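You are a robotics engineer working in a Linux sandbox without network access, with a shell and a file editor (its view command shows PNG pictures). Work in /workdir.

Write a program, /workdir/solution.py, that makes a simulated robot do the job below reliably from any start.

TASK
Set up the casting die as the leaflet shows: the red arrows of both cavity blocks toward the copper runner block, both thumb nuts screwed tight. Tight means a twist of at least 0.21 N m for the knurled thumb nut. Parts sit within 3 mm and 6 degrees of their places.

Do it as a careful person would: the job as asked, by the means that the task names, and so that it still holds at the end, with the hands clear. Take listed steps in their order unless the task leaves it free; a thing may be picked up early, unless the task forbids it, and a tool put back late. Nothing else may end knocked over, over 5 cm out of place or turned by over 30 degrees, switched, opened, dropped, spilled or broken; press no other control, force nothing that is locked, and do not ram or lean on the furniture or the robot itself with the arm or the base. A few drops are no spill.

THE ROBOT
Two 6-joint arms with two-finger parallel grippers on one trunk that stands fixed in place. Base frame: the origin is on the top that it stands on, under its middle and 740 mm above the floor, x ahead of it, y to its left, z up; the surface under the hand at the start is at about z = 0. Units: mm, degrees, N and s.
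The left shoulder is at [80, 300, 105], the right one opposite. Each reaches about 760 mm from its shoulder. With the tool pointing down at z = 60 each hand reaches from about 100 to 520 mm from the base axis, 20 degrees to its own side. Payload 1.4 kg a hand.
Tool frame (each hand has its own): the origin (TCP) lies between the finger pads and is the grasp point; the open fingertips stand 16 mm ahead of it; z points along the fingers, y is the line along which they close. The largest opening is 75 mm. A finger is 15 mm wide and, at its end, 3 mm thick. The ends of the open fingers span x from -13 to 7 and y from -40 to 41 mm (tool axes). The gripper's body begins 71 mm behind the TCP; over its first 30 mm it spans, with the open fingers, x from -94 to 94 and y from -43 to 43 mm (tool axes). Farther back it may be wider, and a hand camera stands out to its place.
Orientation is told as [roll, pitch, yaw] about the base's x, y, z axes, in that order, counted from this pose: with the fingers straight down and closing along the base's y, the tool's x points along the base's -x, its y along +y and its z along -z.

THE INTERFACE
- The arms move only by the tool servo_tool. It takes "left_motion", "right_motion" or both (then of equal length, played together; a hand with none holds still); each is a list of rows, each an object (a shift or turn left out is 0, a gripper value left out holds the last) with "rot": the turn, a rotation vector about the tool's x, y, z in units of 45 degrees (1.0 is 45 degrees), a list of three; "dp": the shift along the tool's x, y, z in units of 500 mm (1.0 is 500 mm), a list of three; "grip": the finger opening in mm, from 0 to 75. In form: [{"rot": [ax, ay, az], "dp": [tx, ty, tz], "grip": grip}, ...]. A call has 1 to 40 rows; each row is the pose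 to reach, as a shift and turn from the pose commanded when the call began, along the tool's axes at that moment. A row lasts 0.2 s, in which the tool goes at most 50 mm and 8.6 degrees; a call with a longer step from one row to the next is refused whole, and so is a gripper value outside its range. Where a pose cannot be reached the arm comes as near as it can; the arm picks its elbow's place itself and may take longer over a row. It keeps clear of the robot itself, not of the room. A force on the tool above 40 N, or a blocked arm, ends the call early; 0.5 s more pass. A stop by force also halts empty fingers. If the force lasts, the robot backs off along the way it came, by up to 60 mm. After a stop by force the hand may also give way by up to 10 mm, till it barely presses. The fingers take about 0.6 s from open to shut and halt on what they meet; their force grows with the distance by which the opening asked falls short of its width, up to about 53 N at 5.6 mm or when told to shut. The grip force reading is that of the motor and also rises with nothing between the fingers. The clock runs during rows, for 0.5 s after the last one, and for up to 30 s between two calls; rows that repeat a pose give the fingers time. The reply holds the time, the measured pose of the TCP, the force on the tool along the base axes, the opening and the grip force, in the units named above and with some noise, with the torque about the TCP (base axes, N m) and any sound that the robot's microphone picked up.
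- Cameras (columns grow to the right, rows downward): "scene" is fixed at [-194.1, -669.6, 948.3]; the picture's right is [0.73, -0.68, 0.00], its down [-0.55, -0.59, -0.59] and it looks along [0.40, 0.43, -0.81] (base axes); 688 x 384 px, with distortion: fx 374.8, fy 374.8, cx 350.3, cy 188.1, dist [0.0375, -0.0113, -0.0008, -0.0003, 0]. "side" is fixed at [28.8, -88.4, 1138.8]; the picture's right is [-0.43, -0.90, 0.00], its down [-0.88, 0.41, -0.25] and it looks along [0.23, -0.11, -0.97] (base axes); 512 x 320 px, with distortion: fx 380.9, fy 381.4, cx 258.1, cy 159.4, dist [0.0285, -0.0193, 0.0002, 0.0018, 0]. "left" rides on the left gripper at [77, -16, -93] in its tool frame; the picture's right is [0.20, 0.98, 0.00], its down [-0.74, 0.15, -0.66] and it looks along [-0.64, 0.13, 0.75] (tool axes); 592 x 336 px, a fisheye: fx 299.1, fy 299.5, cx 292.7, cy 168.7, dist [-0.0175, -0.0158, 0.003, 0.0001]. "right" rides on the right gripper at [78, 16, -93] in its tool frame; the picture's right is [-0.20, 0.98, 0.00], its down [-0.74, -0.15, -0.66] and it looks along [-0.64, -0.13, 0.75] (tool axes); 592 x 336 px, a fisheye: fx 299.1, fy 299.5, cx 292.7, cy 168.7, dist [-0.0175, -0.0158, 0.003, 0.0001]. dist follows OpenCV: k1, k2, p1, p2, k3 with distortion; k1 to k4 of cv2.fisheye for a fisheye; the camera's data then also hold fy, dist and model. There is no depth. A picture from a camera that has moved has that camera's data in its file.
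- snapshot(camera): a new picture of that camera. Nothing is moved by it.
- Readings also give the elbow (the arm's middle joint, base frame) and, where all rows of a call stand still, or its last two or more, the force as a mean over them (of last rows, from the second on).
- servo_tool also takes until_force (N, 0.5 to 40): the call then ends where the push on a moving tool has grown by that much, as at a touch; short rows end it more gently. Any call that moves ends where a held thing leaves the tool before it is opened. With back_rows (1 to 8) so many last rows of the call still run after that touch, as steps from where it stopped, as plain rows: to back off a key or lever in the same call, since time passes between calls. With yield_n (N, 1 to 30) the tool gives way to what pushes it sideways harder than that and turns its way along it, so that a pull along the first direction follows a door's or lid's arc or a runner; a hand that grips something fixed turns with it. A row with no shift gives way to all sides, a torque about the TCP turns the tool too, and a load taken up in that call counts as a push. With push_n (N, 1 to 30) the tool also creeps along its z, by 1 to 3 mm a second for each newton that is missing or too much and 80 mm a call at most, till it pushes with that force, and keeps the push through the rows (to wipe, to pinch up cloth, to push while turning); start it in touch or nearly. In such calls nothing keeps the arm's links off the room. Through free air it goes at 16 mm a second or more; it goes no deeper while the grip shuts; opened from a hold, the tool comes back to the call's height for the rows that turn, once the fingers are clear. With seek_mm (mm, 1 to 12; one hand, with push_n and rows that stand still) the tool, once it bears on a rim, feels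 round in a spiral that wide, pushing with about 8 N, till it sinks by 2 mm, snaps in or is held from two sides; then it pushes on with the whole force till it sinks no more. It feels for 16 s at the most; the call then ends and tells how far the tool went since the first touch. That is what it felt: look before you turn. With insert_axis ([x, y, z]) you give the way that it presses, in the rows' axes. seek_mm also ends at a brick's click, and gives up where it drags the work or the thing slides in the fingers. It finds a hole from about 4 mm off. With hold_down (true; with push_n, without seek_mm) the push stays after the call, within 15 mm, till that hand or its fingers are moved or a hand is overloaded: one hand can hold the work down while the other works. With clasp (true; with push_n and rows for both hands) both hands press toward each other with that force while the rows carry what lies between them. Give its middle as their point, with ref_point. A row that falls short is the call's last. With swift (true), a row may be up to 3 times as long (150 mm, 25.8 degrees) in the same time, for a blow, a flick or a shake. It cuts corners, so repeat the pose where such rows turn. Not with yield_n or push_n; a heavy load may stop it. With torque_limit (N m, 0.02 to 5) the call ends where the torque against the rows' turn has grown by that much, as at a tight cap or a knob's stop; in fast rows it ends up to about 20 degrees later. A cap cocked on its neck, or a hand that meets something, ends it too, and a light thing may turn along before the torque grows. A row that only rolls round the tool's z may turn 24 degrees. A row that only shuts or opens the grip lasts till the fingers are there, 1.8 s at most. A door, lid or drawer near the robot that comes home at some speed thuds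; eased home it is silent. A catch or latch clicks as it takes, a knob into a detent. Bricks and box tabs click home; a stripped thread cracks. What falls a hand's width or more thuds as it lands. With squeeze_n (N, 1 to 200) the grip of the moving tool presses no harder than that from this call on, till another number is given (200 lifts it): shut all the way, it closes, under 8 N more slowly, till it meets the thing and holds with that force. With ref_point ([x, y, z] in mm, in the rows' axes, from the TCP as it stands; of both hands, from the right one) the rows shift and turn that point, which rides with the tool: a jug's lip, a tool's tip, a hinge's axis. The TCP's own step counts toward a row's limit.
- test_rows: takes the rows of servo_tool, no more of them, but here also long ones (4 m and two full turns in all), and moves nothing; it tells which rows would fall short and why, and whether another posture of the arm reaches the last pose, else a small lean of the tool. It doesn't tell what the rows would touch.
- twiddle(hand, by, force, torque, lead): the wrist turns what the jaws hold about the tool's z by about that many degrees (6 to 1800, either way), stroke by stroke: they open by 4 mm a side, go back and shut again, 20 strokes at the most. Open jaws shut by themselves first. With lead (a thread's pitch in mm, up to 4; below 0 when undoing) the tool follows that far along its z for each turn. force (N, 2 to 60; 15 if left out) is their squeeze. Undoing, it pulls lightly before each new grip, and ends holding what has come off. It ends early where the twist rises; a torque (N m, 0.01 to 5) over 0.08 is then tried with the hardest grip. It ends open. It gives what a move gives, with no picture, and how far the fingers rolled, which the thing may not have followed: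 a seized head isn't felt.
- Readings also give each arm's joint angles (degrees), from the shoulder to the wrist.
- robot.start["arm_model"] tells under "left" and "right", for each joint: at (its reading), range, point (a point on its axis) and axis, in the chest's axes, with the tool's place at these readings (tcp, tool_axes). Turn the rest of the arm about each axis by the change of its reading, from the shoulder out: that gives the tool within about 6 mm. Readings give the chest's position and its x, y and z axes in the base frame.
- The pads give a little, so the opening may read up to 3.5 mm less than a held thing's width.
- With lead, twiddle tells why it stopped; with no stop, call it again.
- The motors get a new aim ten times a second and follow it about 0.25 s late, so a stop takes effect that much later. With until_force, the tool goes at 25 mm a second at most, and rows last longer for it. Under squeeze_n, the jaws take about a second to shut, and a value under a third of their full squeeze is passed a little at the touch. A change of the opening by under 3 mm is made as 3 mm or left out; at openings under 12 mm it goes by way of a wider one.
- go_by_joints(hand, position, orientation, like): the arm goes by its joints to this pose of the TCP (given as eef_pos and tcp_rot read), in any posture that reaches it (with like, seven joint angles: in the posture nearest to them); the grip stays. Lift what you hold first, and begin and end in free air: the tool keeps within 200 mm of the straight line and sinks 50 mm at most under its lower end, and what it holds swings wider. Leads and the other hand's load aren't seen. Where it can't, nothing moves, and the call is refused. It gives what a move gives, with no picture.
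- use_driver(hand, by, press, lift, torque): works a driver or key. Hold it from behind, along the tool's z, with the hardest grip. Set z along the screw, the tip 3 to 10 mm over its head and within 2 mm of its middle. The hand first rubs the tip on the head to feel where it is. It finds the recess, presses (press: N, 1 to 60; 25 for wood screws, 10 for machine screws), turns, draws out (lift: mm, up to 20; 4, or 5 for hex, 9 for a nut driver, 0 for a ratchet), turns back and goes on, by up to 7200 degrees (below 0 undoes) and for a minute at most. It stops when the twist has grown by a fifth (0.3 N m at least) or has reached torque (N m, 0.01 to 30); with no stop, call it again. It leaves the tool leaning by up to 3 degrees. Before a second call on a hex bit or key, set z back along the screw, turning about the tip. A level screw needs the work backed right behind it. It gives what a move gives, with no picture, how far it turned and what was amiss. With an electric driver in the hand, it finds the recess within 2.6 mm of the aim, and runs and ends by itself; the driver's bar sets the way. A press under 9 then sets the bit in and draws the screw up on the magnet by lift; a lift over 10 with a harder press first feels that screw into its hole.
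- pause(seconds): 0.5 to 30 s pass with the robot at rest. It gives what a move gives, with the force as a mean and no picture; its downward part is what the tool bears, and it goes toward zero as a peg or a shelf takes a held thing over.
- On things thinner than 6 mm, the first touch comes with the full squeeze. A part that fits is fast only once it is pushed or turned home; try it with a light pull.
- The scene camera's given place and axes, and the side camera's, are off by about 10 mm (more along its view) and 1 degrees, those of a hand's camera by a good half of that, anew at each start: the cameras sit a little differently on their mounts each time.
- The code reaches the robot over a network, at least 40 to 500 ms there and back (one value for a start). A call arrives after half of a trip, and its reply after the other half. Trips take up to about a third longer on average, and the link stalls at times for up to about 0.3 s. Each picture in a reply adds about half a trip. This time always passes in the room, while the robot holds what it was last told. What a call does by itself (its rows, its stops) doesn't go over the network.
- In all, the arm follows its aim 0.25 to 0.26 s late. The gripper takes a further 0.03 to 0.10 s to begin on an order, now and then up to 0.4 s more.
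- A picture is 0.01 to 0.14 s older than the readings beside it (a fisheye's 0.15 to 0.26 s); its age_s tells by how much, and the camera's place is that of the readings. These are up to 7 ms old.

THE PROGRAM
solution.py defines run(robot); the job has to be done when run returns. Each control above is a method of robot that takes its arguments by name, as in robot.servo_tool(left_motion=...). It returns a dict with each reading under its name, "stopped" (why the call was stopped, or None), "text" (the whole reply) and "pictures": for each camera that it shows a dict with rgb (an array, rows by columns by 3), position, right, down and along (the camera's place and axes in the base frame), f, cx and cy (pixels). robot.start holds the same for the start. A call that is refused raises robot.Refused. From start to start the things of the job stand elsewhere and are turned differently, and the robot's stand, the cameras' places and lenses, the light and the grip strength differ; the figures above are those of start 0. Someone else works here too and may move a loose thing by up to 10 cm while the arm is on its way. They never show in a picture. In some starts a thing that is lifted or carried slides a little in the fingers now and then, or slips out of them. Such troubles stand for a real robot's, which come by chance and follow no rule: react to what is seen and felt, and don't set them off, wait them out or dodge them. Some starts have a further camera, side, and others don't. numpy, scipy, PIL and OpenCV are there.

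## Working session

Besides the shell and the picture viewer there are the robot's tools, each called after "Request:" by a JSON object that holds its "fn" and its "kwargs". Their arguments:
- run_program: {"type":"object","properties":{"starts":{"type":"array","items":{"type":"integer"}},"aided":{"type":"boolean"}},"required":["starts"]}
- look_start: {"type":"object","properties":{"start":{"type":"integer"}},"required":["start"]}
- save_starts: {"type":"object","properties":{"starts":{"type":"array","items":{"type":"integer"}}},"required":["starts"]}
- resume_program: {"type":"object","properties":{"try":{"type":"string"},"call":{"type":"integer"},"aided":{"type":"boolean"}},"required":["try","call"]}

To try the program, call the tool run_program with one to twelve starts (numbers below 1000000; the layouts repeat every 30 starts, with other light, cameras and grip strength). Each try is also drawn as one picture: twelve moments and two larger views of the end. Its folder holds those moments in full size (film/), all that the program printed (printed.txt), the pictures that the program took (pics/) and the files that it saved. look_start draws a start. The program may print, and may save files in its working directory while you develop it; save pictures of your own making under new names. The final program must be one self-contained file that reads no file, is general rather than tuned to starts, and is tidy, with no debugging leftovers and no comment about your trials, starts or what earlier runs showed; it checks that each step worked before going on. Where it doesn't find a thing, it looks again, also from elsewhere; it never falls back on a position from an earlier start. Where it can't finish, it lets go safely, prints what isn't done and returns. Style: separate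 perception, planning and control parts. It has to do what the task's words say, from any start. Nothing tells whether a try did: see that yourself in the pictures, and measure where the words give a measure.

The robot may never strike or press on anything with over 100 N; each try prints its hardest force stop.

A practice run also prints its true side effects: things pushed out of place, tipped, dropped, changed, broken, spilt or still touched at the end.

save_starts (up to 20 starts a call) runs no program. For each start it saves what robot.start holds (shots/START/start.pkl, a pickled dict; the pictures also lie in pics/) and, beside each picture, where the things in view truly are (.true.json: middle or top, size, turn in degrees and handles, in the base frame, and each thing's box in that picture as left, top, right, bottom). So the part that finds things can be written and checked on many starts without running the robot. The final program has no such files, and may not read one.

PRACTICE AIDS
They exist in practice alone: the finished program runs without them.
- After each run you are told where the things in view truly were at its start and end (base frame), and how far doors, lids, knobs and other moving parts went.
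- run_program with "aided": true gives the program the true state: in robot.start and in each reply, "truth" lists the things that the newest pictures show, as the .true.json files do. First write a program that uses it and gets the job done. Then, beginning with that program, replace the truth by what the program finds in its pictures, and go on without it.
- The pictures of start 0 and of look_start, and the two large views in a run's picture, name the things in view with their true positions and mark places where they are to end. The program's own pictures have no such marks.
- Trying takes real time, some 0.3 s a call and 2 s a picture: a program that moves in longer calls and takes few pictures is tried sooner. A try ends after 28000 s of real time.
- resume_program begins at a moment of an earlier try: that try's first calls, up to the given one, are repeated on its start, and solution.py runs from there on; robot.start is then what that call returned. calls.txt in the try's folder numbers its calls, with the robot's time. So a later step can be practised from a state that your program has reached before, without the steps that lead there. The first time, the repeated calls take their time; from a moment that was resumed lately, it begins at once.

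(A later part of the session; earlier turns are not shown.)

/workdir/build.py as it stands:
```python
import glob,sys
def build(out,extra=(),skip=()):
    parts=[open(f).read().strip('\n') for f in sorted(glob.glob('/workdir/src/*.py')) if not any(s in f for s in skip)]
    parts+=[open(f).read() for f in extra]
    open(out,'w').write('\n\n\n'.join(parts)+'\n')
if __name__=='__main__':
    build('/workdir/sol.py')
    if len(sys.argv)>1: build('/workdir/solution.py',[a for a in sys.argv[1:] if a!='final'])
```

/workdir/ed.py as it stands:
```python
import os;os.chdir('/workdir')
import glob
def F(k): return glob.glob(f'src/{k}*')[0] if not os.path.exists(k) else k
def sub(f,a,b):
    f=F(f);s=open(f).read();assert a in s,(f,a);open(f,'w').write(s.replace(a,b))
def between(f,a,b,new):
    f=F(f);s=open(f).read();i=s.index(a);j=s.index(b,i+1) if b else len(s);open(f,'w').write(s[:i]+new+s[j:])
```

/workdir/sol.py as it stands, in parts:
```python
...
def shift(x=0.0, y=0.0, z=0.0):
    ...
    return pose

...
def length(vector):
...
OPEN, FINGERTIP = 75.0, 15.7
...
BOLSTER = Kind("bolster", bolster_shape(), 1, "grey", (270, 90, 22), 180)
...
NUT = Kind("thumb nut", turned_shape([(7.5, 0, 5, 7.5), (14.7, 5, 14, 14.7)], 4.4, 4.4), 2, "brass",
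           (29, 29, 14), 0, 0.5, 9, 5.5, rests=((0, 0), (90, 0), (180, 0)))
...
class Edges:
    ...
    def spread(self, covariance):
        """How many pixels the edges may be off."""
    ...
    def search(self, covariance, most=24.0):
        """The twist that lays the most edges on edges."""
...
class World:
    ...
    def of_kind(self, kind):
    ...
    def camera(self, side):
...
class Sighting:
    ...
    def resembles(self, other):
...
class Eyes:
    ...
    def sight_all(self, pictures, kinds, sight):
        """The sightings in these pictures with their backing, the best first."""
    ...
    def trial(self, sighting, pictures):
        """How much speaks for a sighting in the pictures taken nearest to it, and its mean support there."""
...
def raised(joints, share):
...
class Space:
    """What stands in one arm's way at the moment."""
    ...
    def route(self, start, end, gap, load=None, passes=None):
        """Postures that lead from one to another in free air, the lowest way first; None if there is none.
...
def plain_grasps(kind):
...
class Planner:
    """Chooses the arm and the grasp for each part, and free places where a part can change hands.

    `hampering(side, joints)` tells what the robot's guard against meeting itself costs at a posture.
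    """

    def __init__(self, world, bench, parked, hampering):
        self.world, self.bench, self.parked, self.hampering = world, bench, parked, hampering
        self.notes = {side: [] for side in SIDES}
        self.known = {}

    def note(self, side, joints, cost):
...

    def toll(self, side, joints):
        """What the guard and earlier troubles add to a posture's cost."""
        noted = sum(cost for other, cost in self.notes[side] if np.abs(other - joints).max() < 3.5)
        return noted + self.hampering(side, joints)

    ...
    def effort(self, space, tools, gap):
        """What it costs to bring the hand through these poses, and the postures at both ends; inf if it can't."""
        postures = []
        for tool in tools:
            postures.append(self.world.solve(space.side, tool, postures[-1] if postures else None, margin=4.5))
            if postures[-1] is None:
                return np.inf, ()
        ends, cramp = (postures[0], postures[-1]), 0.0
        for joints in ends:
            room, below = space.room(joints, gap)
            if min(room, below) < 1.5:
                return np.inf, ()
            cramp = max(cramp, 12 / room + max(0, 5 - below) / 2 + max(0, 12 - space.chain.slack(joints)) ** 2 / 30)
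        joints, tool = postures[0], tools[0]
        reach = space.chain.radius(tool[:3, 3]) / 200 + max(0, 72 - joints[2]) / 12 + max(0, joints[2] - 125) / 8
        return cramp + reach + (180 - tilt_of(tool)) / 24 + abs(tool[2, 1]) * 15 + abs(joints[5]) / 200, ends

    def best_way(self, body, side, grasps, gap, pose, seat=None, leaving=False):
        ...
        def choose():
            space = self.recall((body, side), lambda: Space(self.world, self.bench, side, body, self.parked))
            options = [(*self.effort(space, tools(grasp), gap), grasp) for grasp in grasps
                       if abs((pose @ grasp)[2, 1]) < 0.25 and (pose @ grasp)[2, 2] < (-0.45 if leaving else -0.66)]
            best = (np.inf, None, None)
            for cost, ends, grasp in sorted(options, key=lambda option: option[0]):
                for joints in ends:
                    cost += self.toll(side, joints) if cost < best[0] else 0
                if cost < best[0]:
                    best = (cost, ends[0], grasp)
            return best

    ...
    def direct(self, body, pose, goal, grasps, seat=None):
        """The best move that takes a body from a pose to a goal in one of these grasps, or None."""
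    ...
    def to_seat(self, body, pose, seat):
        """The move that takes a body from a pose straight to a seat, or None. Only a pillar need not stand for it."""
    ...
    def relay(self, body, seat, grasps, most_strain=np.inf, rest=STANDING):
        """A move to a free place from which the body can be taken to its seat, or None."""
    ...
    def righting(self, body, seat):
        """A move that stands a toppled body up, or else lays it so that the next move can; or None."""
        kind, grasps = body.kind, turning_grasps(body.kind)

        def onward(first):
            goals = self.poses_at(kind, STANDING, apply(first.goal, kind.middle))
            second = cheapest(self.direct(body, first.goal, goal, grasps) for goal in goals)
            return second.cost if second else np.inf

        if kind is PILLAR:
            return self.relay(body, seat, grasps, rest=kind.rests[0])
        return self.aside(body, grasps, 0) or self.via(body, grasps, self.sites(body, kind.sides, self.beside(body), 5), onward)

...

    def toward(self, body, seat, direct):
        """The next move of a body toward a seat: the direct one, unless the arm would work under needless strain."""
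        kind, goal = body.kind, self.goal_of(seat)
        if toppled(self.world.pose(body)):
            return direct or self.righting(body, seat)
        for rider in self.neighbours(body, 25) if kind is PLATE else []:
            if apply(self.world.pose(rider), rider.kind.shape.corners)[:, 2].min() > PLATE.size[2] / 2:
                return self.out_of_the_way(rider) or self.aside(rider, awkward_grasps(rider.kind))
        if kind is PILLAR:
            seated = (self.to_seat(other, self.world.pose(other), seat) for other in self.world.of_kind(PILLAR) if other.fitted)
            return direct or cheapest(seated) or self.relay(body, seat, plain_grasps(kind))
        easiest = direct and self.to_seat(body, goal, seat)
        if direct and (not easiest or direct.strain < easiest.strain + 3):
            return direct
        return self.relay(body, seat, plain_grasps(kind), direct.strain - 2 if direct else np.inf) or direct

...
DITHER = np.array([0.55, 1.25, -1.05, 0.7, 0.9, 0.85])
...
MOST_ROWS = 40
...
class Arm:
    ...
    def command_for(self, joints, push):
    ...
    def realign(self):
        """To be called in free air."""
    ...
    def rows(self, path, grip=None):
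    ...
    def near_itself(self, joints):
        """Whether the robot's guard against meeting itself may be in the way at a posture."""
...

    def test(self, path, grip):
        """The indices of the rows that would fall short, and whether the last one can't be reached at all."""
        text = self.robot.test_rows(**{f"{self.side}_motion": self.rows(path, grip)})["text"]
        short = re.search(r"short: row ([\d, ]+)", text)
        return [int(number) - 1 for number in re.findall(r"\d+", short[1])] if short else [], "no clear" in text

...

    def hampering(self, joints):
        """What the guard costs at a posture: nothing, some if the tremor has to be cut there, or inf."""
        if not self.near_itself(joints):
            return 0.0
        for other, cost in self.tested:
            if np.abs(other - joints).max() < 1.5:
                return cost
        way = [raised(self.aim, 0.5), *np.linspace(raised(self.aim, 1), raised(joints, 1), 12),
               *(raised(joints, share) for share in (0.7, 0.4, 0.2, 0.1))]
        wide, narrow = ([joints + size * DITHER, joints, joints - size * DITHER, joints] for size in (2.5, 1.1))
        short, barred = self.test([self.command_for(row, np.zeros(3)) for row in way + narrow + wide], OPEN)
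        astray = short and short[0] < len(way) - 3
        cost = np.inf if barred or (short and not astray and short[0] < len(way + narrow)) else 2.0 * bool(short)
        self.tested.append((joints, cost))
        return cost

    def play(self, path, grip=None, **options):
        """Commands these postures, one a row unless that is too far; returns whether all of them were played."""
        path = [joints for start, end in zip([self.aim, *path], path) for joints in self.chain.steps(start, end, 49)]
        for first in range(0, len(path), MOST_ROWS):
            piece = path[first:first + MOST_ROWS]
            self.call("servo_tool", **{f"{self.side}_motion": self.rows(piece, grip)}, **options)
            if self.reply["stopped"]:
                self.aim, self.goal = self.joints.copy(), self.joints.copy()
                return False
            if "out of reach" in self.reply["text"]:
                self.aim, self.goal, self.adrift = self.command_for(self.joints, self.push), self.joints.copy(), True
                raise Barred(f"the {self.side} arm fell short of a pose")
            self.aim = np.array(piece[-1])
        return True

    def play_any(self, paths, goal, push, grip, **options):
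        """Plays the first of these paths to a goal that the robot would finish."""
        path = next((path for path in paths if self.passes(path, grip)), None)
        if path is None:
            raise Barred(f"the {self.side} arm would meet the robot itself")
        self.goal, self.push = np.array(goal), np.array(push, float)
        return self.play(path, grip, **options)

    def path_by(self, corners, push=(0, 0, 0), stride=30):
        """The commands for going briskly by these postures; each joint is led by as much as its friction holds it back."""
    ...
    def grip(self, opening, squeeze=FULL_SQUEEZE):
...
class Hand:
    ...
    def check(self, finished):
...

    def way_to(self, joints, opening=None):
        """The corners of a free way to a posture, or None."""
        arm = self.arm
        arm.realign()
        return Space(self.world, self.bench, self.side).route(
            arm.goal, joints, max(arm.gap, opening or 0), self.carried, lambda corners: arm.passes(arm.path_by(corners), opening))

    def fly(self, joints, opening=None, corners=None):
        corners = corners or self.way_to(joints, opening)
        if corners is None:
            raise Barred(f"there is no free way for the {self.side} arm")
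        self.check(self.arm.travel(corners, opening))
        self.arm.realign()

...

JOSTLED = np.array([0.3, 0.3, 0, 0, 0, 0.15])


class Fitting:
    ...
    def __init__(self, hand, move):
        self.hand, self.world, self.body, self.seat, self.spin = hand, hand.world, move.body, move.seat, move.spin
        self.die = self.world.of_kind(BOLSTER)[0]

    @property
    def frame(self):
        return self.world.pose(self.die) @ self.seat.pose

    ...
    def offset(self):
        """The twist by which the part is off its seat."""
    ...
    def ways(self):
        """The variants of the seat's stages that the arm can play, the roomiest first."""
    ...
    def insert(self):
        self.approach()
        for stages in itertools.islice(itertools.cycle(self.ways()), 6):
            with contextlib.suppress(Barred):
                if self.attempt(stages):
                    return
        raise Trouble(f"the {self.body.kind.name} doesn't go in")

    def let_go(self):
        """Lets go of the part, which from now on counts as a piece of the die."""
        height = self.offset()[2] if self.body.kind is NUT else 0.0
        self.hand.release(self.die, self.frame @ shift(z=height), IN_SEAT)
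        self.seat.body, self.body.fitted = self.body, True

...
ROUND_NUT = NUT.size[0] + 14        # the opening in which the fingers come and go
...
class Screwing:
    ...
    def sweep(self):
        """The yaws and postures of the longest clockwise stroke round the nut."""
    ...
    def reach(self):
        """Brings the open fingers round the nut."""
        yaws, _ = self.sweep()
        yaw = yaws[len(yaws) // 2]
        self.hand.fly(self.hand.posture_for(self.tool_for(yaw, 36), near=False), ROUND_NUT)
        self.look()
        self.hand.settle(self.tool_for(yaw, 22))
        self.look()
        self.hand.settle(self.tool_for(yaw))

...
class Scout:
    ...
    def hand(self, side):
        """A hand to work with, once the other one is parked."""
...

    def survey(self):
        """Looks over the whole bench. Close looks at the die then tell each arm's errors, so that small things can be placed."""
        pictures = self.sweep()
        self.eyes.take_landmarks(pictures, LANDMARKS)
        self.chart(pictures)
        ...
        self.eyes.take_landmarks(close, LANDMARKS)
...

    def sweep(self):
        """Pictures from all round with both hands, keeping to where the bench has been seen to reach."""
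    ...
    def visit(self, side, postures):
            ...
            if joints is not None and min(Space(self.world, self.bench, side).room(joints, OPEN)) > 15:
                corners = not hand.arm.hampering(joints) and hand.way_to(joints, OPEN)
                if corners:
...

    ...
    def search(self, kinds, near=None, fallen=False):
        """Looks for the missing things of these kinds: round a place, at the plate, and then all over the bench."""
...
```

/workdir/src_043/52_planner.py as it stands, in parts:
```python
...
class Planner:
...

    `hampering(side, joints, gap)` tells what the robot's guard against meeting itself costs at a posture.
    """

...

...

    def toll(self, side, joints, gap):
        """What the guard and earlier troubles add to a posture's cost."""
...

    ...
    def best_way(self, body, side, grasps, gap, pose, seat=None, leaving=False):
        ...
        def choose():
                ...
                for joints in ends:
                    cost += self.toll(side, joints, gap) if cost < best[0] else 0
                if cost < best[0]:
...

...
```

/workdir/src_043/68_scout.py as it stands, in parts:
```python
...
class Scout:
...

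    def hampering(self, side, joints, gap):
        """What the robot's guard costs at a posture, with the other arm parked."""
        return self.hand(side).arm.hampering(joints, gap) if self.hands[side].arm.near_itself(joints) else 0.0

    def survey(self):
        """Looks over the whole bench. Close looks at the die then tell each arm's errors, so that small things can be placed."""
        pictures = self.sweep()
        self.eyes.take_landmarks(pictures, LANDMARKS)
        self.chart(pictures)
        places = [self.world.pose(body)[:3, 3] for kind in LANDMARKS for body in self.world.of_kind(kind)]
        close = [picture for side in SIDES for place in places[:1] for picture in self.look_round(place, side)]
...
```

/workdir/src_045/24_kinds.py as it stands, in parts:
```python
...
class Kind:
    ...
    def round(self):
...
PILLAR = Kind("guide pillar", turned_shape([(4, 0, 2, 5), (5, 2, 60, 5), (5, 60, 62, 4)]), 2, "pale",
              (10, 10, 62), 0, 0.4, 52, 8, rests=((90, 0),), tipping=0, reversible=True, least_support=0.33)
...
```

```bash
cd /workdir && cat src/38_eyes.py && cat t71.py
```

```text
# ======================================================================================
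# Perception: keeping the world up to date
# ======================================================================================


def backed(sightings):
    """Each sighting with its score raised by the best two that agree with it from other pictures."""
    for sighting in sightings:
        others = sorted((other.score for other in sightings
                         if other.kind is sighting.kind and other.rest == sighting.rest and other.picture is not sighting.picture
                         and length(other.middle - sighting.middle) < 9), reverse=True)
        yield sighting, sighting.score + 0.25 * sum(others[:2])


class Eyes:
    """Reads pictures into the world."""

    def __init__(self, world):
        self.world, self.doubted = world, []

    @contextlib.contextmanager
    def doubting(self, place):
        """In here nothing is sighted at this place."""
        self.doubted = [place]
        try:
            yield
        finally:
            self.doubted = []

    def enter(self, picture):
        """Sets the world to the picture's posture and blinds the pixels that the fingers cover."""
        world, side = self.world, picture.side
        world.set_posture(side, *picture.posture)
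        view = world.view(side, world.fingers[side])[0]
        fingers = picture.silhouette(finger_shape(picture.gap, inverse(view)[:3, 3]), view)
        picture.blind = (cv2.dilate(fingers, np.ones((5, 5))) | picture.rim) > 0
        picture.grey = (cv2.erode(fingers, np.ones((9, 9))) > picture.rim)

    def find_fingers(self, picture):
        """Learns from the fingers' outlines how the camera sits on the hand."""
        world, side = self.world, picture.side
        world.set_posture(side, *picture.posture)
        picture.blind = picture.rim > 0
        picture.blind[285:] = True
        view, covariance = world.expect(side, world.fingers[side])
        shape = finger_shape(picture.gap, inverse(view)[:3, 3])
        shape.solids = []
        start = view
        for scale in (1.0, 0.2):
            start = start @ from_twist(Edges(picture, shape, start, ()).search(covariance * scale, 45))
        world.absorb(side, world.fingers[side], match_shape(picture, shape, view, covariance, start=start))

    def blockers(self, picture, view, kind, body=None):
        """The followed bodies that may hide a part of a thing, with their poses in the camera's frame."""
        camera = inverse(self.world.camera(picture.side)[0])
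        middle, found = apply(view, kind.middle), []
        for other in self.world.bodies:
            other_view = camera @ self.world.pose(other)
            centre = apply(other_view, other.kind.middle)
            share = np.clip(centre @ middle / (middle @ middle), 0, 1)
            if other is not body and length(centre - share * middle) < (length(kind.size) + length(other.kind.size)) / 2:
                found.append((other.kind.shape, other_view))
        return found

    def match(self, picture, body):
        """Matches a body where it is expected, and farther round if that fits badly; None if it hardly shows."""
        best = None
        for leeway in (0, 0.9):
            view, covariance = self.world.expect(picture.side, body, leeway)
            middle = apply(view, body.kind.middle)
            if middle[2] < 0.3 * length(middle) or length(middle) > 520:
                return None
            match = match_shape(picture, body.kind.shape, view, covariance, self.blockers(picture, view, body.kind, body))
            if match and (match.seen > 0.3 or match.count > 40) and (not best or match.support > best.support + 0.08):
                best = match
            if not best or best.support > 0.66:
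                break
        return best

    def follow(self, picture, bodies):
        """Takes in where the picture shows these bodies. Returns whether it does, for each that it ought to show."""
        shown = {}
        for body in bodies:
            match = self.match(picture, body)
            if match:
                shown[body] = (match.support * body.trust > body.kind.least_support
                               and self.world.absorb(picture.side, body, match))
                if shown[body] and body.kind is CAVITY and body.parent is None and tilt_of(self.world.pose(body)) < 20:
                    self.read_arrows(picture, body)
        return shown

    def covered(self, picture, bodies):
        """The pixels of these bodies, with a margin."""
        camera, mask = inverse(self.world.camera(picture.side)[0]), np.zeros_like(picture.rim)
        for body in bodies:
            view = camera @ self.world.pose(body)
            if view[2, 3] > 0.3 * length(view[:3, 3]):
                mask |= picture.silhouette(body.kind.shape, view)
        return cv2.dilate(mask, np.ones((5, 5))) > 0

    def sight(self, picture, kinds, fallen=False, widest=3.5, deviation=ON_BENCH):
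        """Everything in the picture that may be a thing of these kinds."""
        world, sightings = self.world, []
        camera, colours = world.camera(picture.side)[0], picture.colours(picture.grey)
        taken = self.covered(picture, [body for body in world.bodies if body.kind not in LANDMARKS])
        colours = {name: mask & ~taken for name, mask in colours.items()}
        for kind in kinds:
            for patch, rest in itertools.product(patches(colours[kind.colour]), kind.rests[:None if fallen else kind.usual]):
                floor = self.floor_under(picture, camera, patch, kind)
                score, pose = place_outline(picture, camera, colours, patch, kind, rest, floor, widest) or (0, None)
                for pose in kind.lookalikes(rest, pose) if score else []:
                    view, covariance = world.expect_at(picture.side, kind, pose, deviation)
                    match = match_shape(picture, kind.shape, view, covariance, within=4 if kind in LANDMARKS else 2)
                    if match:
                        sightings.append(Sighting(kind, rest, pose, score * match.support, picture, match, deviation))
        return sightings

    def sight_riders(self, picture, kinds):
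        """The round things that may stand on the loose plate, even where they blend with what is behind them."""
        world, sightings = self.world, []
        camera, colours = world.camera(picture.side)[0], picture.colours(picture.grey)
        spots = [apply(world.pose(plate), (x, y, 0)) for plate in world.of_kind(PLATE) if not plate.fitted
                 for x in range(-126, 127, 14) for y in range(-21, 22, 14)]
        for kind, spot in itertools.product((kind for kind in kinds if kind.round), spots):
            pose = kind.resting(STANDING, *spot[:2], 0, PLATE.size[2])
            pixels = picture.project(apply(inverse(camera) @ pose, kind.shape.probes))
            if length(spot - camera[:3, 3]) < 400 and picture.lookup(colours[kind.colour], pixels).mean() > 0.6:
                match = match_shape(picture, kind.shape, *world.expect_at(picture.side, kind, pose, ON_BENCH), within=2)
                if match:
                    pose = kind.resting(STANDING, *(camera @ match.view)[:2, 3], 0, PLATE.size[2])
                    sightings.append(Sighting(kind, STANDING, pose, match.support * match.seen, picture, match, ON_BENCH))
        return sightings

    def floor_under(self, picture, camera, patch, kind):
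        """The height of what a thing lies on: the bench or one of the big things."""
        floor = 0.0
        for body in self.world.bodies if kind not in LANDMARKS else []:
            if body.kind in LANDMARKS:
                pose = self.world.pose(body)
                top = pose[2, 3] + body.kind.size[2]
                spot = on_level(camera, picture.rays(patch[:, 0].mean(axis=0)), top + min(kind.size) * 0.6)
                if np.all(np.abs(apply(inverse(pose), (*spot, top))[:2]) < np.array(body.kind.size[:2]) / 2):
                    floor = max(floor, top)
        return floor

    def take_landmarks(self, pictures, kinds):
        """Starts following the big things, best sightings first; they also reveal the arms' errors."""
        world, sightings = self.world, []
        for picture in pictures if kinds else []:
            self.enter(picture)
            sightings += self.sight(picture, kinds)
        for sighting in sorted(sightings, key=lambda sighting: -sighting.match.support * sighting.match.seen):
            if sighting.match.support > 0.58 and sighting.match.seen > 0.5:
                self.enter(sighting.picture)
                self.confirm((world.of_kind(sighting.kind) or [world.add(sighting.kind, sighting.pose)])[0], sighting)

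    def confirm(self, body, sighting):
        """Takes a sighting in as one of this body, which may be followed half a turn round."""
        match = sighting.match
        if (inverse(sighting.pose) @ self.world.pose(body))[0, 0] < 0:
            flip = adjoint(turn(z=180))
            match = replace(match, view=match.view @ turn(z=180), information=flip.T @ match.information @ flip,
                            pull=flip.T @ match.pull)
        self.world.absorb(sighting.picture.side, body, match)

    def adopt(self, sighting):
        """Starts following what was sighted."""
        self.enter(sighting.picture)
        body = self.world.add(sighting.kind, sighting.pose, None, sighting.deviation)
        self.confirm(body, sighting)
        return body

    def calibrate(self, side, pictures):
        """Lays the big things on their colours in all of an arm's pictures at once, however wrong its readings are."""
        world, scenes = self.world, []
        slots = slice(world.errors[side]["offset"].start, world.errors[side]["base"].stop)
        for picture in (picture for picture in pictures if picture.side == side):
            self.enter(picture)
            colours = picture.colours(picture.grey)
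            for body in world.bodies:
                view, slopes = world.view(side, body)
                if body.kind in LANDMARKS and length(view[:3, 3]) < 520 and view[2, 3] > 0.3 * length(view[:3, 3]):
                    scenes.append((picture, body, view, slopes[:, slots], colours[body.kind.colour]))

        def merit(guesses):
            return sum(colour_fit(picture, body.kind, view, guesses @ slopes.T, mask)
                       for picture, body, view, slopes, mask in scenes) / len(scenes) ** 0.5

        if not scenes:
            return
        guess, matches = narrow_down([merit] * 8, world.covariance[slots, slots]), []
        for picture, body, view, slopes, _ in scenes:
            self.enter(picture)
            view = view @ from_twist(slopes @ guess)
            blockers = self.blockers(picture, view, body.kind, body)
            matches.append((match_shape(picture, body.kind.shape, view, world.expect(side, body)[1], blockers, within=4),
                            picture, body))
        for match, picture, body in sorted((each for each in matches if each[0]), key=lambda each: -each[0].support):
            if match.support > 0.55 and match.seen > 0.3:
                self.enter(picture)
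                world.absorb(side, body, match)

    def sight_all(self, pictures, kinds, sight):
        """The sightings in these pictures with their backing, the best first."""
        sightings = []
        for picture in pictures if kinds else []:
            self.enter(picture)
            sightings += filter(self.vacant, sight(picture, kinds))
        return sorted(backed(sightings), key=lambda pair: -pair[1])

    def take_loose(self, pictures, kinds):
        """Adds the missing bodies of these kinds that the pictures show best."""
        for sighting, backing in self.sight_all(pictures, kinds, self.sight):
            if backing > 0.42 and self.world.missing([sighting.kind]) and self.vacant(sighting):
                self.adopt(sighting)

    def take_stray(self, pictures, kind, near=None):
        """Adds a missing body, however it lies; the rival sightings are each tried against all pictures."""
        verdicts = []
        fallen = partial(self.sight, fallen=True)
        for sight, credit in ((fallen, 1.0), (partial(fallen, widest=60), 1.0), (partial(fallen, deviation=ASLANT), 0.8),
                              (self.sight_riders, 1.0)):
            rivals = []
            for sighting, _ in self.sight_all(pictures, [kind], sight):
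                if (len(rivals) < 12 and sighting.score > 0.12 and not any(map(sighting.resembles, rivals))
                        and (near is None or length((sighting.middle - near)[:2]) < 150)):
                    rivals.append(sighting)
            for rival in rivals:
                evidence, support = self.trial(rival, pictures)
                if evidence > 12 and support > kind.least_support + 0.08:
                    verdicts.append((evidence * credit, rival))
        return self.adopt(max(verdicts, key=lambda verdict: verdict[0])[1]) if verdicts else None

    def trial(self, sighting, pictures):
        """How much speaks for a sighting in the pictures taken nearest to it, and its mean support there."""
        def distance(picture):
            return length(self.world.chains[picture.side].pose(picture.posture[0])[:3, 3] - sighting.middle)

        evidence, worth = 0.0, 1e-9
        with self.world.supposing():
            body = self.adopt(sighting)
            for picture in sorted(pictures, key=distance)[:4]:
                self.enter(picture)
                match = self.match(picture, body)
                if match:
                    fits = match.support > 0.3 and self.world.absorb(picture.side, body, match)
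                    evidence, worth = evidence + match.worth * min(match.support, 1 if fits else 0.3), worth + match.worth
        return (evidence - 0.3 * worth) * (1.0 if any(sighting.rest) else 1.08), evidence / worth

    def vacant(self, sighting):
        """Whether neither the robot nor a followed body is where this thing was sighted."""
        middle, world = sighting.middle, self.world
        if length(middle[:2]) < 55 or any(length(middle - place) < 25 for place in self.doubted):
            return False
        for chain in world.chains.values():
            if chain.radius(middle) < 55 or np.all(np.abs(middle - chain.foot)[:2] < FOOT_PLATE + 4):
                return False
        for body in world.bodies:
            outside = np.abs(apply(inverse(world.pose(body)), middle) - body.kind.middle) - np.array(body.kind.size) / 2
            if outside.max() < min(sighting.kind.size) * 0.3:
                return False
        return True

    def take_pillars(self, pictures):
        """Looks into each hole of the stand for the pillars that are still missing."""
        world = self.world
        for stand in world.of_kind(STAND) if world.missing([PILLAR]) else []:
            spots = [world.pose(stand) @ shift(x, 0, STAND_FLOOR) for x in STAND_HOLES]
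            supports = [[] for _ in spots]
            for picture in pictures:
                self.enter(picture)
                view, covariance = world.expect(picture.side, stand)
                for x, support in zip(STAND_HOLES, supports):
                    spot = shift(x, 0, STAND_FLOOR)
                    carry = adjoint(inverse(spot))
                    doubt = carry @ covariance @ carry.T + doubt_about(PILLAR, spot, IN_STAND)
                    match = match_shape(picture, PILLAR.shape, view @ spot, doubt, [(STAND.shape, view)])
                    if match and match.seen > 0.5 and length(match.view[:3, 3]) < 420:
                        support.append(match.support)
            scores = [np.sum(support) / (len(support) + 0.3) for support in supports]
            for index in np.argsort(scores)[::-1]:
                taken = any(length((world.pose(body) - spots[index])[:3, 3]) < 20 for body in world.of_kind(PILLAR))
                if scores[index] > 0.24 and not taken and world.missing([PILLAR]):
                    world.add(PILLAR, spots[index], stand, IN_STAND)

    def read_arrows(self, picture, body):
        """Votes on which end of a cavity block its red arrows are at, and turns its frame to them."""
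        view = self.world.view(picture.side, body)[0]
        redness = cv2.GaussianBlur(np.log((picture.rgb[..., 0] + 6) / (picture.rgb[..., 1] + 6)), (0, 0), 1.0)
        top = CAVITY.shape.points * (0.8, 0.8, 0) + (0, 0, CAVITY.size[2])
        plain = np.median(picture.lookup(redness, picture.project(apply(view, top))))
        for end in (1, -1):
            pixels = picture.project(apply(view, ARROW_SPOTS * (end, 1, 1)))
            red = (picture.lookup(redness, pixels) - plain > 0.15)[picture.shows(pixels)]
            body.arrow_votes += end * (2 * red.sum() - len(red))
        if body.arrow_votes < 0:
            self.world.flip(body)
            body.arrow_votes *= -1
from dev.replay import *
np.set_printoptions(precision=2,suppress=True,linewidth=220)
run,ck=sys.argv[1:3];r,(job,body)=at(run,ck);r.stop=int(sys.argv[3])
f=Eyes.trial
def g(s,si,p):
    r=f(s,si,p);print('  trial',si.kind.name,si.rest,si.middle.round(),round(si.score,2),np.round(r,2));return r
Eyes.trial=g
po=G['place_outline'];ims=[]
def h(picture,camera,colours,patch,kind,rest,floor,widest):
    o=po(picture,camera,colours,patch,kind,rest,floor,widest)
    if widest<5 and o: print('outline',patch[:,0].mean(0),cv2.contourArea(patch),o and (round(o[0],2),apply(o[1],kind.middle)))
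    if not any(p is picture for p,_ in ims): ims.append((picture,colours[kind.colour]))
    return o
G['place_outline']=h
try: job.scout.refind(body)
except End: pass
print([(b.kind.name,job.world.middle(b)) for b in job.world.of_kind(body.kind)])
montage([np.where(m[...,None],(0,255,0),p.rgb[...,::-1]).astype(np.uint8) for p,m in ims[:6]],'v/f.png',3,1)
```

```bash
cd /workdir && cat > /tmp/e1.py <<'EOF'
from ed import *
between('60','    def test(self, path, grip):','    def play(self, path','''    def test(self, path):
        """The indices of the rows that would fall short, and whether the last one can't be reached at all."""
        text = self.robot.test_rows(**{f"{self.side}_motion": self.rows(path)})["text"]
        short = re.search(r"short: row ([\\d, ]+)", text)
        return [int(number) - 1 for number in re.findall(r"\\d+", short[1])] if short else [], "no clear" in text

    def passes(self, path):
        """Whether the robot would finish a path."""
        picked = np.unique(np.linspace(0, len(path) - 1, MOST_ROWS).round().astype(int))
        return not any(map(self.near_itself, path)) or not self.test(np.array(path)[picked])[0]

    def known_hampering(self, joints, gap):
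        """What the guard is known to cost at a posture with the fingers this far open, or None."""
        costs = (cost for other, width, cost in self.tested if np.abs(other - joints).max() < 1.5 and abs(width - gap) < 4)
        return next(costs, None) if self.near_itself(joints) else 0.0

    def hampering(self, joints):
        """What the guard costs at a posture with the fingers as they are: nothing, some if it cuts the tremor, or inf."""
        cost = self.known_hampering(joints, self.gap)
        if cost is None:
            way = [raised(self.aim, 0.5), *np.linspace(raised(self.aim, 1), raised(joints, 1), 12),
                   *(raised(joints, share) for share in (0.7, 0.4, 0.2, 0.1))]
            wide, narrow = ([joints + size * DITHER, joints, joints - size * DITHER, joints] for size in (2.5, 1.1))
            short, barred = self.test([self.command_for(row, np.zeros(3)) for row in way + narrow + wide])
            astray = short and short[0] < len(way) - 3
            cost = np.inf if barred or (short and not astray and short[0] < len(way + narrow)) else 2.0 * bool(short)
            self.tested.append((joints, self.gap, cost))
        return cost

''')
sub('60','if self.passes(path, grip))','if self.passes(path))')
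between('62','    def way_to(self','    def fly(self','''    def open_to(self, opening):
        """Sets the empty fingers to an opening. Where it is cramped, the hand rises before they spread."""
        arm = self.arm
        if not self.load and abs(opening - arm.gap) > 3.5:
            room = min(Space(self.world, self.bench, self.side).room(arm.goal, opening))
            if opening > arm.gap and (room < 8 or arm.near_itself(arm.goal)):
                self.fly(raised(arm.goal, 0.5))
            self.check(arm.grip(opening))

    def way_to(self, joints, opening=None):
        """The corners of a free way to a posture, or None. The robot's guard goes by the opening that a move begins with."""
        arm = self.arm
        arm.realign()
        if opening and arm.near_itself(joints):
            self.open_to(opening)
        return Space(self.world, self.bench, self.side).route(
            arm.goal, joints, max(arm.gap, opening or 0), self.carried, lambda corners: arm.passes(arm.path_by(corners)))

''')
between('68','    def hampering(self','    def survey(self','''    def hampering(self, side, joints, gap):
        """What the robot's guard costs at a posture with the fingers this far open and the other arm parked."""
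        arm = self.hands[side].arm
        cost = arm.known_hampering(joints, gap)
        if cost is None:
            self.hand(side).open_to(gap)
            cost = arm.hampering(joints)
        return cost

''')
sub('68','not hand.arm.hampering(joints) and','not self.hampering(side, joints, OPEN) and')
sub('66','''        yaws, _ = self.sweep()
        yaw = yaws''','''        self.hand.open_to(ROUND_NUT)
        yaws, _ = self.sweep()
        yaw = yaws''')
sub('52','`hampering(side, joints)` tells','`hampering(side, joints, gap)` tells')
sub('52','def toll(self, side, joints):','def toll(self, side, joints, gap):')
sub('52','return noted + self.hampering(side, joints)','return noted if noted == np.inf else noted + self.hampering(side, joints, gap)')
sub('52','cost += self.toll(side, joints) if','cost += self.toll(side, joints, gap) if')
sub('52','max(0, joints[2] - 125) / 8','max(0, joints[2] - 120) ** 2 / 100')
between('52','''        if kind is PILLAR:
            seated =''','        easiest = direct','''        if kind is PILLAR:
            return self.transfer(body, seat, direct) or direct or self.relay(body, seat, plain_grasps(kind))
''')
sub('52','''    def toward(self, body, seat, direct):''','''    def transfer(self, pillar, seat, direct):
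        """A move of the fitted pillar to the free seat, if the loose one gets to the other seat much more easily."""
        pose, fitted = self.world.pose(pillar), [body for body in self.world.of_kind(PILLAR) if body.fitted]
        if not fitted or (direct and direct.cost < 9):
            return None
        move = self.to_seat(fitted[0], self.world.pose(fitted[0]), seat)
        if move and direct:
            refill = self.to_seat(pillar, pose, replace(seat, x=-seat.x))
            return move if refill and refill.cost < direct.cost and move.strain < direct.strain - 2 else None
        return move

    def toward(self, body, seat, direct):''')
EOF
python3 /tmp/e1.py && cat src/24_kinds.py | sed -n 1,82p && cat t20.py && grep -n "TAKE" runs/045_start112/*/trace.txt 2>/dev/null | tail; ls
```

```text
STANDING = (0, 0)


@dataclass(eq=False)
class Kind:
    """A sort of thing on the bench. Its frame is at the middle of its foot, x along the die."""
    name: str
    shape: Shape
    count: int
    colour: str
    size: tuple
    period: float                # the turn about z after which it looks the same; 0 if it is round
    weight: float = 0.0
    grip_height: float = 0.0     # where the pads take it, above its foot
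    bite: float = 0.0            # how far the fingertips reach past that point
    closings: tuple = (0,)       # the turns of the hand in which it can be taken; 0 closes along its y
    rests: tuple = (STANDING,)   # the tilts about y and x in which it may lie, the usual ones first
    usual: int = 1               # how many of them need no fall
    tipping: float = 14.0        # let go at up to this tilt, it drops onto its foot
    reversible: bool = False     # whether it looks the same upside down
    least_support: float = 0.4   # the share of its edges that a picture has to bear out

    @property
    def round(self):
        return self.period == 0

    @property
    def middle(self):
        return np.array([0, 0, self.size[2] / 2])

    @property
    def sides(self):
        """The rests in which it lies on a side."""
        return [rest for rest in self.rests if 90 in np.abs(rest)]

    @cached_property
    def spins(self):
        """The turns after which it looks the same."""
        flips = [np.eye(4)] + [shift(z=self.size[2]) @ turn(y=180)] * self.reversible
        return np.array([flip @ turn(z=angle) for flip in flips for angle in np.arange(0, 360, self.period or 15)])

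    def on_floor(self, pose, floor=0.0):
        """A pose raised or lowered till the thing touches the floor."""
        return shift(z=floor - apply(pose, self.shape.corners)[:, 2].min()) @ pose

    def resting(self, rest, x, y, yaw, floor=0.0):
        """Its pose when it lies in one of its rests (tilts about y and x), its middle over x, y."""
        return self.on_floor(flat(x, y, yaw) @ turn(y=rest[0]) @ turn(x=rest[1]) @ shift(*-self.middle), floor)

    def lookalikes(self, rest, pose):
        """The poses in a rest that have the outline of this one."""
        if self.round or self.reversible or rest[0] == 180 or not any(rest):
            return [pose]
        middle = apply(pose, self.middle)
        return [pose, shift(*middle) @ turn(z=180) @ shift(*-middle) @ pose]


BLOCK_RESTS = ((0, 0), (0, 90), (90, 0), (180, 0))

BOLSTER = Kind("bolster", bolster_shape(), 1, "grey", (270, 90, 22), 180)
STAND = Kind("pin stand", stand_shape(), 1, "brown", (220, 52, 22), 180)
PLATE = Kind("clamp plate", plate_shape(), 1, "blue", (264, 52, 12), 180, 5.0, 7.5, 4.5,
             rests=BLOCK_RESTS[:1], reversible=True)
COPPER = Kind("copper runner block", copper_shape(), 1, "copper", (28, 50, 38), 180, 5.0, 29, 9, (0, 90), BLOCK_RESTS)
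CAVITY = Kind("cavity block", cavity_shape(), 2, "pale", (69.8, 49.4, 20), 360, 5.2, 14.5, 5, (0, 180),
              BLOCK_RESTS + ((0, -90), (-90, 0)))
CORE = Kind("slot core", core_shape(), 2, "brass", (37.4, 15.4, 19), 180, 0.9, 14, 4, (0, 90), BLOCK_RESTS)
COVER = Kind("cover block", cover_shape(), 2, "dark", (69.1, 49.8, 12), 180, 2.6, 7.5, 4,
             rests=BLOCK_RESTS[:3], reversible=True)
PILLAR = Kind("guide pillar", turned_shape([(4, 0, 2, 5), (5, 2, 60, 5), (5, 60, 62, 4)]), 2, "pale",
              (10, 10, 62), 0, 0.4, 52, 8, rests=((90, 0),), tipping=0, reversible=True, least_support=0.33)
BUSH = Kind("sprue bush", turned_shape([(7, 0, 11.5, 7), (13.7, 11.5, 24, 13.7)], 9.7), 1, "brass",
            (27.4, 27.4, 24), 0, 0.5, 18.5, 3.5, rests=((0, 0), (90, 0), (60, 0), (180, 0)), usual=3, tipping=9)
CONE = Kind("pouring cone", turned_shape([(8.3, 0, 12, 8.3), (20.7, 20.7, 36, 20.7)], 17.2), 1, "pale",
            (41.4, 41.4, 36), 0, 0.5, 29, 7, rests=((0, 0), (90, 0), (59, 0), (180, 0)), usual=3, tipping=7)
WASHER = Kind("thick washer", turned_shape([(9.9, 0, 11.7, 9.9)], 4.5, 4.5), 2, "pale", (19.8, 19.8, 11.7), 0, 0.2, 7.5, 4,
              rests=((0, 0), (90, 0)), reversible=True, least_support=0.37)
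NUT = Kind("thumb nut", turned_shape([(7.5, 0, 5, 7.5), (14.7, 5, 14, 14.7)], 4.4, 4.4), 2, "brass",
           (29, 29, 14), 0, 0.5, 9, 5.5, rests=((0, 0), (90, 0), (180, 0)))

LANDMARKS = (BOLSTER, PLATE, STAND)
LOOSE = (COPPER, CAVITY, CORE, COVER, BUSH, CONE, WASHER, NUT)
from t15 import *
def fake(s):
    st=pickle.load(open(f'shots/{s}/start.pkl','rb'));arms,W=setup(st)
    T={}
    for f in sorted(glob.glob(f'shots/{s}/pics/*true.json')):
        for t in json.load(open(f))['things']: T[(t['name'],tuple(t['centre']))]=t
    for t in T.values():
        k=NAME[t['name']];pose=shift(*t['centre'])@turn(z=t['yaw'])@turn(y=t['tilt'] if t['tilt']>10 else 0)@shift(*-k.middle)
        if k is BOLSTER: pose[2,3]=0
        if k is STAND: pose[2,3]=0
        W.add(k,pose)
    if not W.of_kind(BOLSTER): W.add(BOLSTER,flat(*pickle.load(open('v/bol.pkl','rb'))[s],-90))
    if not W.of_kind(STAND) and len(W.of_kind(PILLAR))==2:
        a,b=sorted((W.pose(x)[:3,3] for x in W.of_kind(PILLAR)),key=lambda p:p[0]);d=(b-a)/length(b-a)
        W.add(STAND,flat(*(a+85*d)[:2],np.arctan2(d[1],d[0])/RAD))
    bo=W.pose(W.of_kind(BOLSTER)[0])[:3,3]
    B=Bench();d=B.cells-bo;B.wood=(abs(d[...,1])<700)&(d[...,0]<435)&(d[...,0]>-395);B.other=~B.wood
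    leaf=(abs(d[...,1])<200)&(d[...,0]>225);B.wood&=~leaf;B.other|=leaf;B.top=B.wood;B.find_clutter(W);B.ahead=bo[0]+435;B.left=bo[1]+700;B.right=bo[1]-700
    parked={}
    for a in arms.values(): W.set_posture(a.side,a.chain.solve(a.chain.polar(0,170,150)),np.zeros(6))
    for s_,a in arms.items():
        ps=[a.chain.solve(a.chain.polar(v[0]*(1 if s_=='left' else -1),170,150)) for v in PARKINGS];sp=Space(W,B,s_)
        parked[s_]=max(ps,key=lambda j:sp.room(j,OPEN)[0])
    for s_ in SIDES: W.set_posture(s_,parked[s_],np.zeros(6))
    return arms,W,B,parked
exec(open('dev/virt.py').read())
def one(s):
    arms,W,B,parked=fake(s);P=Planner(W,B,parked,lambda *a:0.);t=time.process_time()
    o=virtual(W,B,parked,P,leaflet())
    return f"{s} {time.process_time()-t:.0f}s {o}"
if __name__=='__main__':
    from multiprocessing import Pool
    for o in Pool(2).imap(one,map(int,sys.argv[1:])): print(o,flush=True)
__pycache__
build.py
bundle0.py
dev
e1.py
e2.py
e3.py
ed.py
geo0.py
kin0.py
lib0.py
lib1.py
lint.py
pics
res.sh
runs
shots
sol.py
solution.py
src
src_042
src_043
src_045
src_pre_planner
start0
t1.py
t10.py
t11.py
t12.py
t13.py
t14.py
t15.py
t16.py
t17.py
t18.py
t19.py
t2.py
t20.py
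t21.py
t22.py
t23.py
t24.py
t25.py
t26.py
t27.py
t28.py
t29.py
t3.py
t30.py
t31.py
t32.py
t33.py
t34.py
t35.py
t36.py
t37.py
t38.py
t39.py
t4.py
t40.py
t41.py
t42.py
t43.py
t44.py
t45.py
t46.py
t47.py
t48.py
t49.py
t5.py
t50.py
t51.py
t52.py
t53.py
t54.py
t55.py
t56.py
t57.py
t58.py
t59.py
t6.py
t60.py
t61.out
t61.py
t62.py
t63.py
t64.py
t65.py
t66.py
t67.py
t68.py
t69.py
t7.py
t70.py
t71.py
t8.py
t9.py
t_list.py
tl.py
tools_montage.py
v
vis0.py
```

```bash
cd /workdir && cat > /tmp/e2.py <<'EOF'
from ed import *
sub('64','''JOSTLED = np.array([0.3, 0.3, 0, 0, 0, 0.15])
''','''JOSTLED = np.array([0.3, 0.3, 0, 0, 0, 0.15])
AIMS_BEYOND = (0, 0, 2.5, -2.5, 0, 4, -4, 0)    # for each attempt; a seat's distance is what a picture tells worst
''')
sub('64','''        self.die = self.world.of_kind(BOLSTER)[0]
''','''        self.die, self.bias = self.world.of_kind(BOLSTER)[0], np.zeros(2)
''')
sub('64','return self.world.pose(self.die) @ self.seat.pose','return shift(*self.bias) @ self.world.pose(self.die) @ self.seat.pose')
sub('64','''        for stages in itertools.islice(itertools.cycle(self.ways()), 6):
''','''        sight = (self.frame - self.world.camera(self.hand.side)[0])[:2, 3]
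        for beyond, stages in zip(AIMS_BEYOND, itertools.cycle(self.ways())):
            self.bias = beyond * sight / length(sight)
''')
sub('64','''        height = self.offset()[2] if self.body.kind is NUT else 0.0
''','''        height, self.bias = self.offset()[2] if self.body.kind is NUT else 0.0, np.zeros(2)
''')
sub('38','''            rivals = []
            for sighting, _ in self.sight_all(pictures, [kind], sight):
                if (len(rivals) < 12 and sighting.score > 0.12 and not any(map(sighting.resembles, rivals))
                        and (near is None or length((sighting.middle - near)[:2]) < 150)):
                    rivals.append(sighting)
            for rival in rivals:
                evidence, support = self.trial(rival, pictures)
                if evidence > 12 and support > kind.least_support + 0.08:
''','''            rivals = []
            for sighting, backing in self.sight_all(pictures, [kind], sight):
                if (len(rivals) < 12 and sighting.score > 0.12 and not any(sighting.resembles(rival) for rival, _ in rivals)
                        and (near is None or length((sighting.middle - near)[:2]) < 150)):
                    rivals.append((sighting, backing))
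            for rival, backing in rivals:
                evidence, support = self.trial(rival, pictures)
                if evidence > 12 and support > kind.least_support + (0.03 if backing > WELL_BACKED else 0.08):
''')
sub('38','if backing > 0.42 and','if backing > WELL_BACKED and')
sub('38','''

def backed(''','''
WELL_BACKED = 0.42


def backed(''')
EOF
python3 /tmp/e2.py && python3 build.py && python3 lint.py | grep -v "^.*long" | tail -8; export OMP_NUM_THREADS=1; time python3 t71.py 045_start112 r993 1003; cat dev/replay.py; cat t24.py
```

```text
undefined set()
unused {'run'}
attrs never read {'force'}
foreign attrs ['Refused', 'T', 'any', 'append', 'argmax', 'argmin', 'as_euler', 'as_matrix', 'as_rotvec', 'astype', 'choice', 'cholesky', 'clip', 'contextmanager', 'copy', 'default_rng', 'equations', 'findall', 'get', 'inv', 'items', 'join', 'lstsq', 'max', 'min', 'norm', 'normal', 'permutation', 'random', 'remove', 'reshape', 'simplices', 'snapshot', 'start', 'stop', 'sum', 'suppress', 'test_rows', 'tobytes', 'tolist', 'values', 'vertices']
outline [279.33 282.71] 312.0 (0.53, array([422.57,  24.63,  17.09]))
outline [301.36 105.02] 826.0 (0.85, array([306.28, 333.28,   5.  ]))
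outline [266.77  96.04] 787.5 (0.78, array([306.18, 335.27,   5.  ]))
outline [260.28  56.86] 995.0 (0.78, array([304.04, 336.38,   5.  ]))
  trial guide pillar (90, 0) [306. 333.   5.] 0.37 [16.13  0.4 ]
  trial guide pillar (90, 0) [306. 333.   5.] 0.37 [15.96  0.4 ]
outline [279.33 282.71] 312.0 (0.53, array([422.49,  24.71,  17.09]))
outline [301.36 105.02] 826.0 (0.85, array([306.22, 333.29,   5.  ]))
outline [266.77  96.04] 787.5 (0.78, array([306.13, 335.28,   5.  ]))
outline [260.28  56.86] 995.0 (0.78, array([303.99, 336.38,   5.  ]))
  trial guide pillar (90, 0) [306. 333.   5.] 0.43 [16.9   0.41]
[('guide pillar', array([280.06,  18.82,  37.16])), ('guide pillar', array([302.59, 335.34,   5.  ]))]
import sys,os,glob,pickle,cv2,numpy as np
sys.path.insert(0,'/workdir')
from tools_montage import montage
G={'__name__':'solx'}
import types;M=types.ModuleType('solx');sys.modules['solx']=M;G=M.__dict__
exec(compile(open('/workdir/sol.py').read()+'\n'+open('/workdir/dev/rec.py').read(),'sol','exec'),G)
from solx import *
Body.trust=1.0;Eyes.doubted=[]
class End(BaseException): pass
class Fake:
    class Refused(Exception): pass
    def __init__(s,run):
        s.dir=glob.glob(f'/workdir/runs/{run}*')[0];s.start,s.log=pickle.load(open(s.dir+'/log.pkl','rb'));s.i=0;s.stop=10**9
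        s.first=int(open(s.dir+'/printed.txt').read().split('calls ')[-1].split()[0])-len(s.log)
    def __getattr__(s,name):
        def g(**kw):
            if name=='test_rows' and (s.i>=len(s.log) or s.log[s.i][0]!=name): return {'text':'every row is in reach'}
            while name!='test_rows' and s.i<len(s.log) and s.log[s.i][0]=='test_rows': s.i+=1
            if s.i>=min(s.stop-s.first,len(s.log)): raise End()
            n,k,o=s.log[s.i];s.i+=1;assert n==name,(s.i,n,name)
            o=dict(o);o['pictures']={k:{**p,'rgb':cv2.imdecode(p['rgb'],1)} for k,p in o['pictures'].items()};return o
        return g
def at(run,ck):
    r=Fake(run);G['_R'][0]=r;job=G['restore'](f'{r.dir}/ck_{ck}.pkl');r.i=r.base-r.first;return r,job
def shots(run):
    """(world state before the look, picture, bodies) saved by dbg"""
    d=glob.glob(f'/workdir/runs/{run}*')[0];return sorted(glob.glob(d+'/ck_look*.pkl'),key=lambda f:int(f.split('look')[-1][:-4]))
def shot(run,n):
    r=Fake(run);G['_R'][0]=r;W,side,posture,gap,bodies=G['restore'](f'{r.dir}/ck_look{n}.pkl')
    p=r.log[n-1-r.first][2]['pictures'][side];p=Picture({**p,'rgb':cv2.imdecode(p['rgb'],1)},side,posture,gap);E=Eyes(W);E.enter(p)
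    return W,E,p,bodies
def show(p,items,scale=4,crop=True,pad=25):
    im=cv2.resize(p.rgb[...,::-1].astype(np.uint8),None,fx=scale,fy=scale,interpolation=cv2.INTER_CUBIC);U=[]
    for shape,view,col,*bl in items:
        px=Edges(p,shape,view,bl[0] if bl else ()).pixels;U.append(px)
        for u in px: cv2.circle(im,tuple(np.round(((u+.5)*scale-.5)*16).astype(int).tolist()),16,col,-1,cv2.LINE_AA,4)
    if crop and len(U[0]):
        lo=((U[0].min(0)-pad).clip(0)*scale).astype(int);hi=((U[0].max(0)+pad)*scale).astype(int);im=im[lo[1]:hi[1],lo[0]:hi[0]]
    return im
def rectify(p,view,z,xr,yr,s=10):
    g=np.stack(np.meshgrid(np.arange(-xr,xr,1/s)+.5/s,np.arange(yr,-yr,-1/s)-.5/s,[z]),-1)[:,:,0]
    im=p.sample(p.rgb,p.project(apply(view,g)),cv2.INTER_CUBIC).clip(0,255).astype(np.uint8)[...,::-1].copy()
    for x in range(-xr//5*5,xr,5):
        for y in range(-yr//5*5,yr,5): cv2.circle(im,(int((x+xr)*s),int((yr-y)*s)),1+(x%10==0 and y%10==0)+(x==0 or y==0),(0,255,0),-1)
    return im
from dev.replay import *
ims=[]
for arg in sys.argv[1:]:
    run,n=arg.split(':')[:2];W,E,p,bodies=shot(run,int(n));b=bodies[0];m=E.match(p,b);v,c=W.expect(p.side,b);bl=E.blockers(p,v,b.kind,b)
    print(arg,b.kind.name,m and (round(m.support,2),round(m.seen,2),m.count,to_twist(inverse(v)@m.view),W.make_room_for(p.side,b,m)),np.sqrt(np.diag(c)))
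    im=show(p,[(b.kind.shape,v,(0,0,255),bl)]+([(b.kind.shape,m.view,(0,255,0),bl)] if m else []),scale=1 if ':f' in arg else 5,crop=':f' not in arg)
    if ':r' in arg: im=show(p,[(b.kind.shape,v,(0,0,255),bl)],scale=5) if 0 else im
    s=min(1,520/max(im.shape[:2]));ims.append(cv2.resize(im,None,fx=s,fy=s,interpolation=cv2.INTER_AREA))
H=max(len(x) for x in ims);ims=[np.pad(x,((0,H-len(x)),(0,520-x.shape[1]),(0,0))) for x in ims]
montage(ims,'v/f.png',min(3,len(ims)),1)
real	0m2.456s
user	0m2.312s
sys	0m0.109s
```

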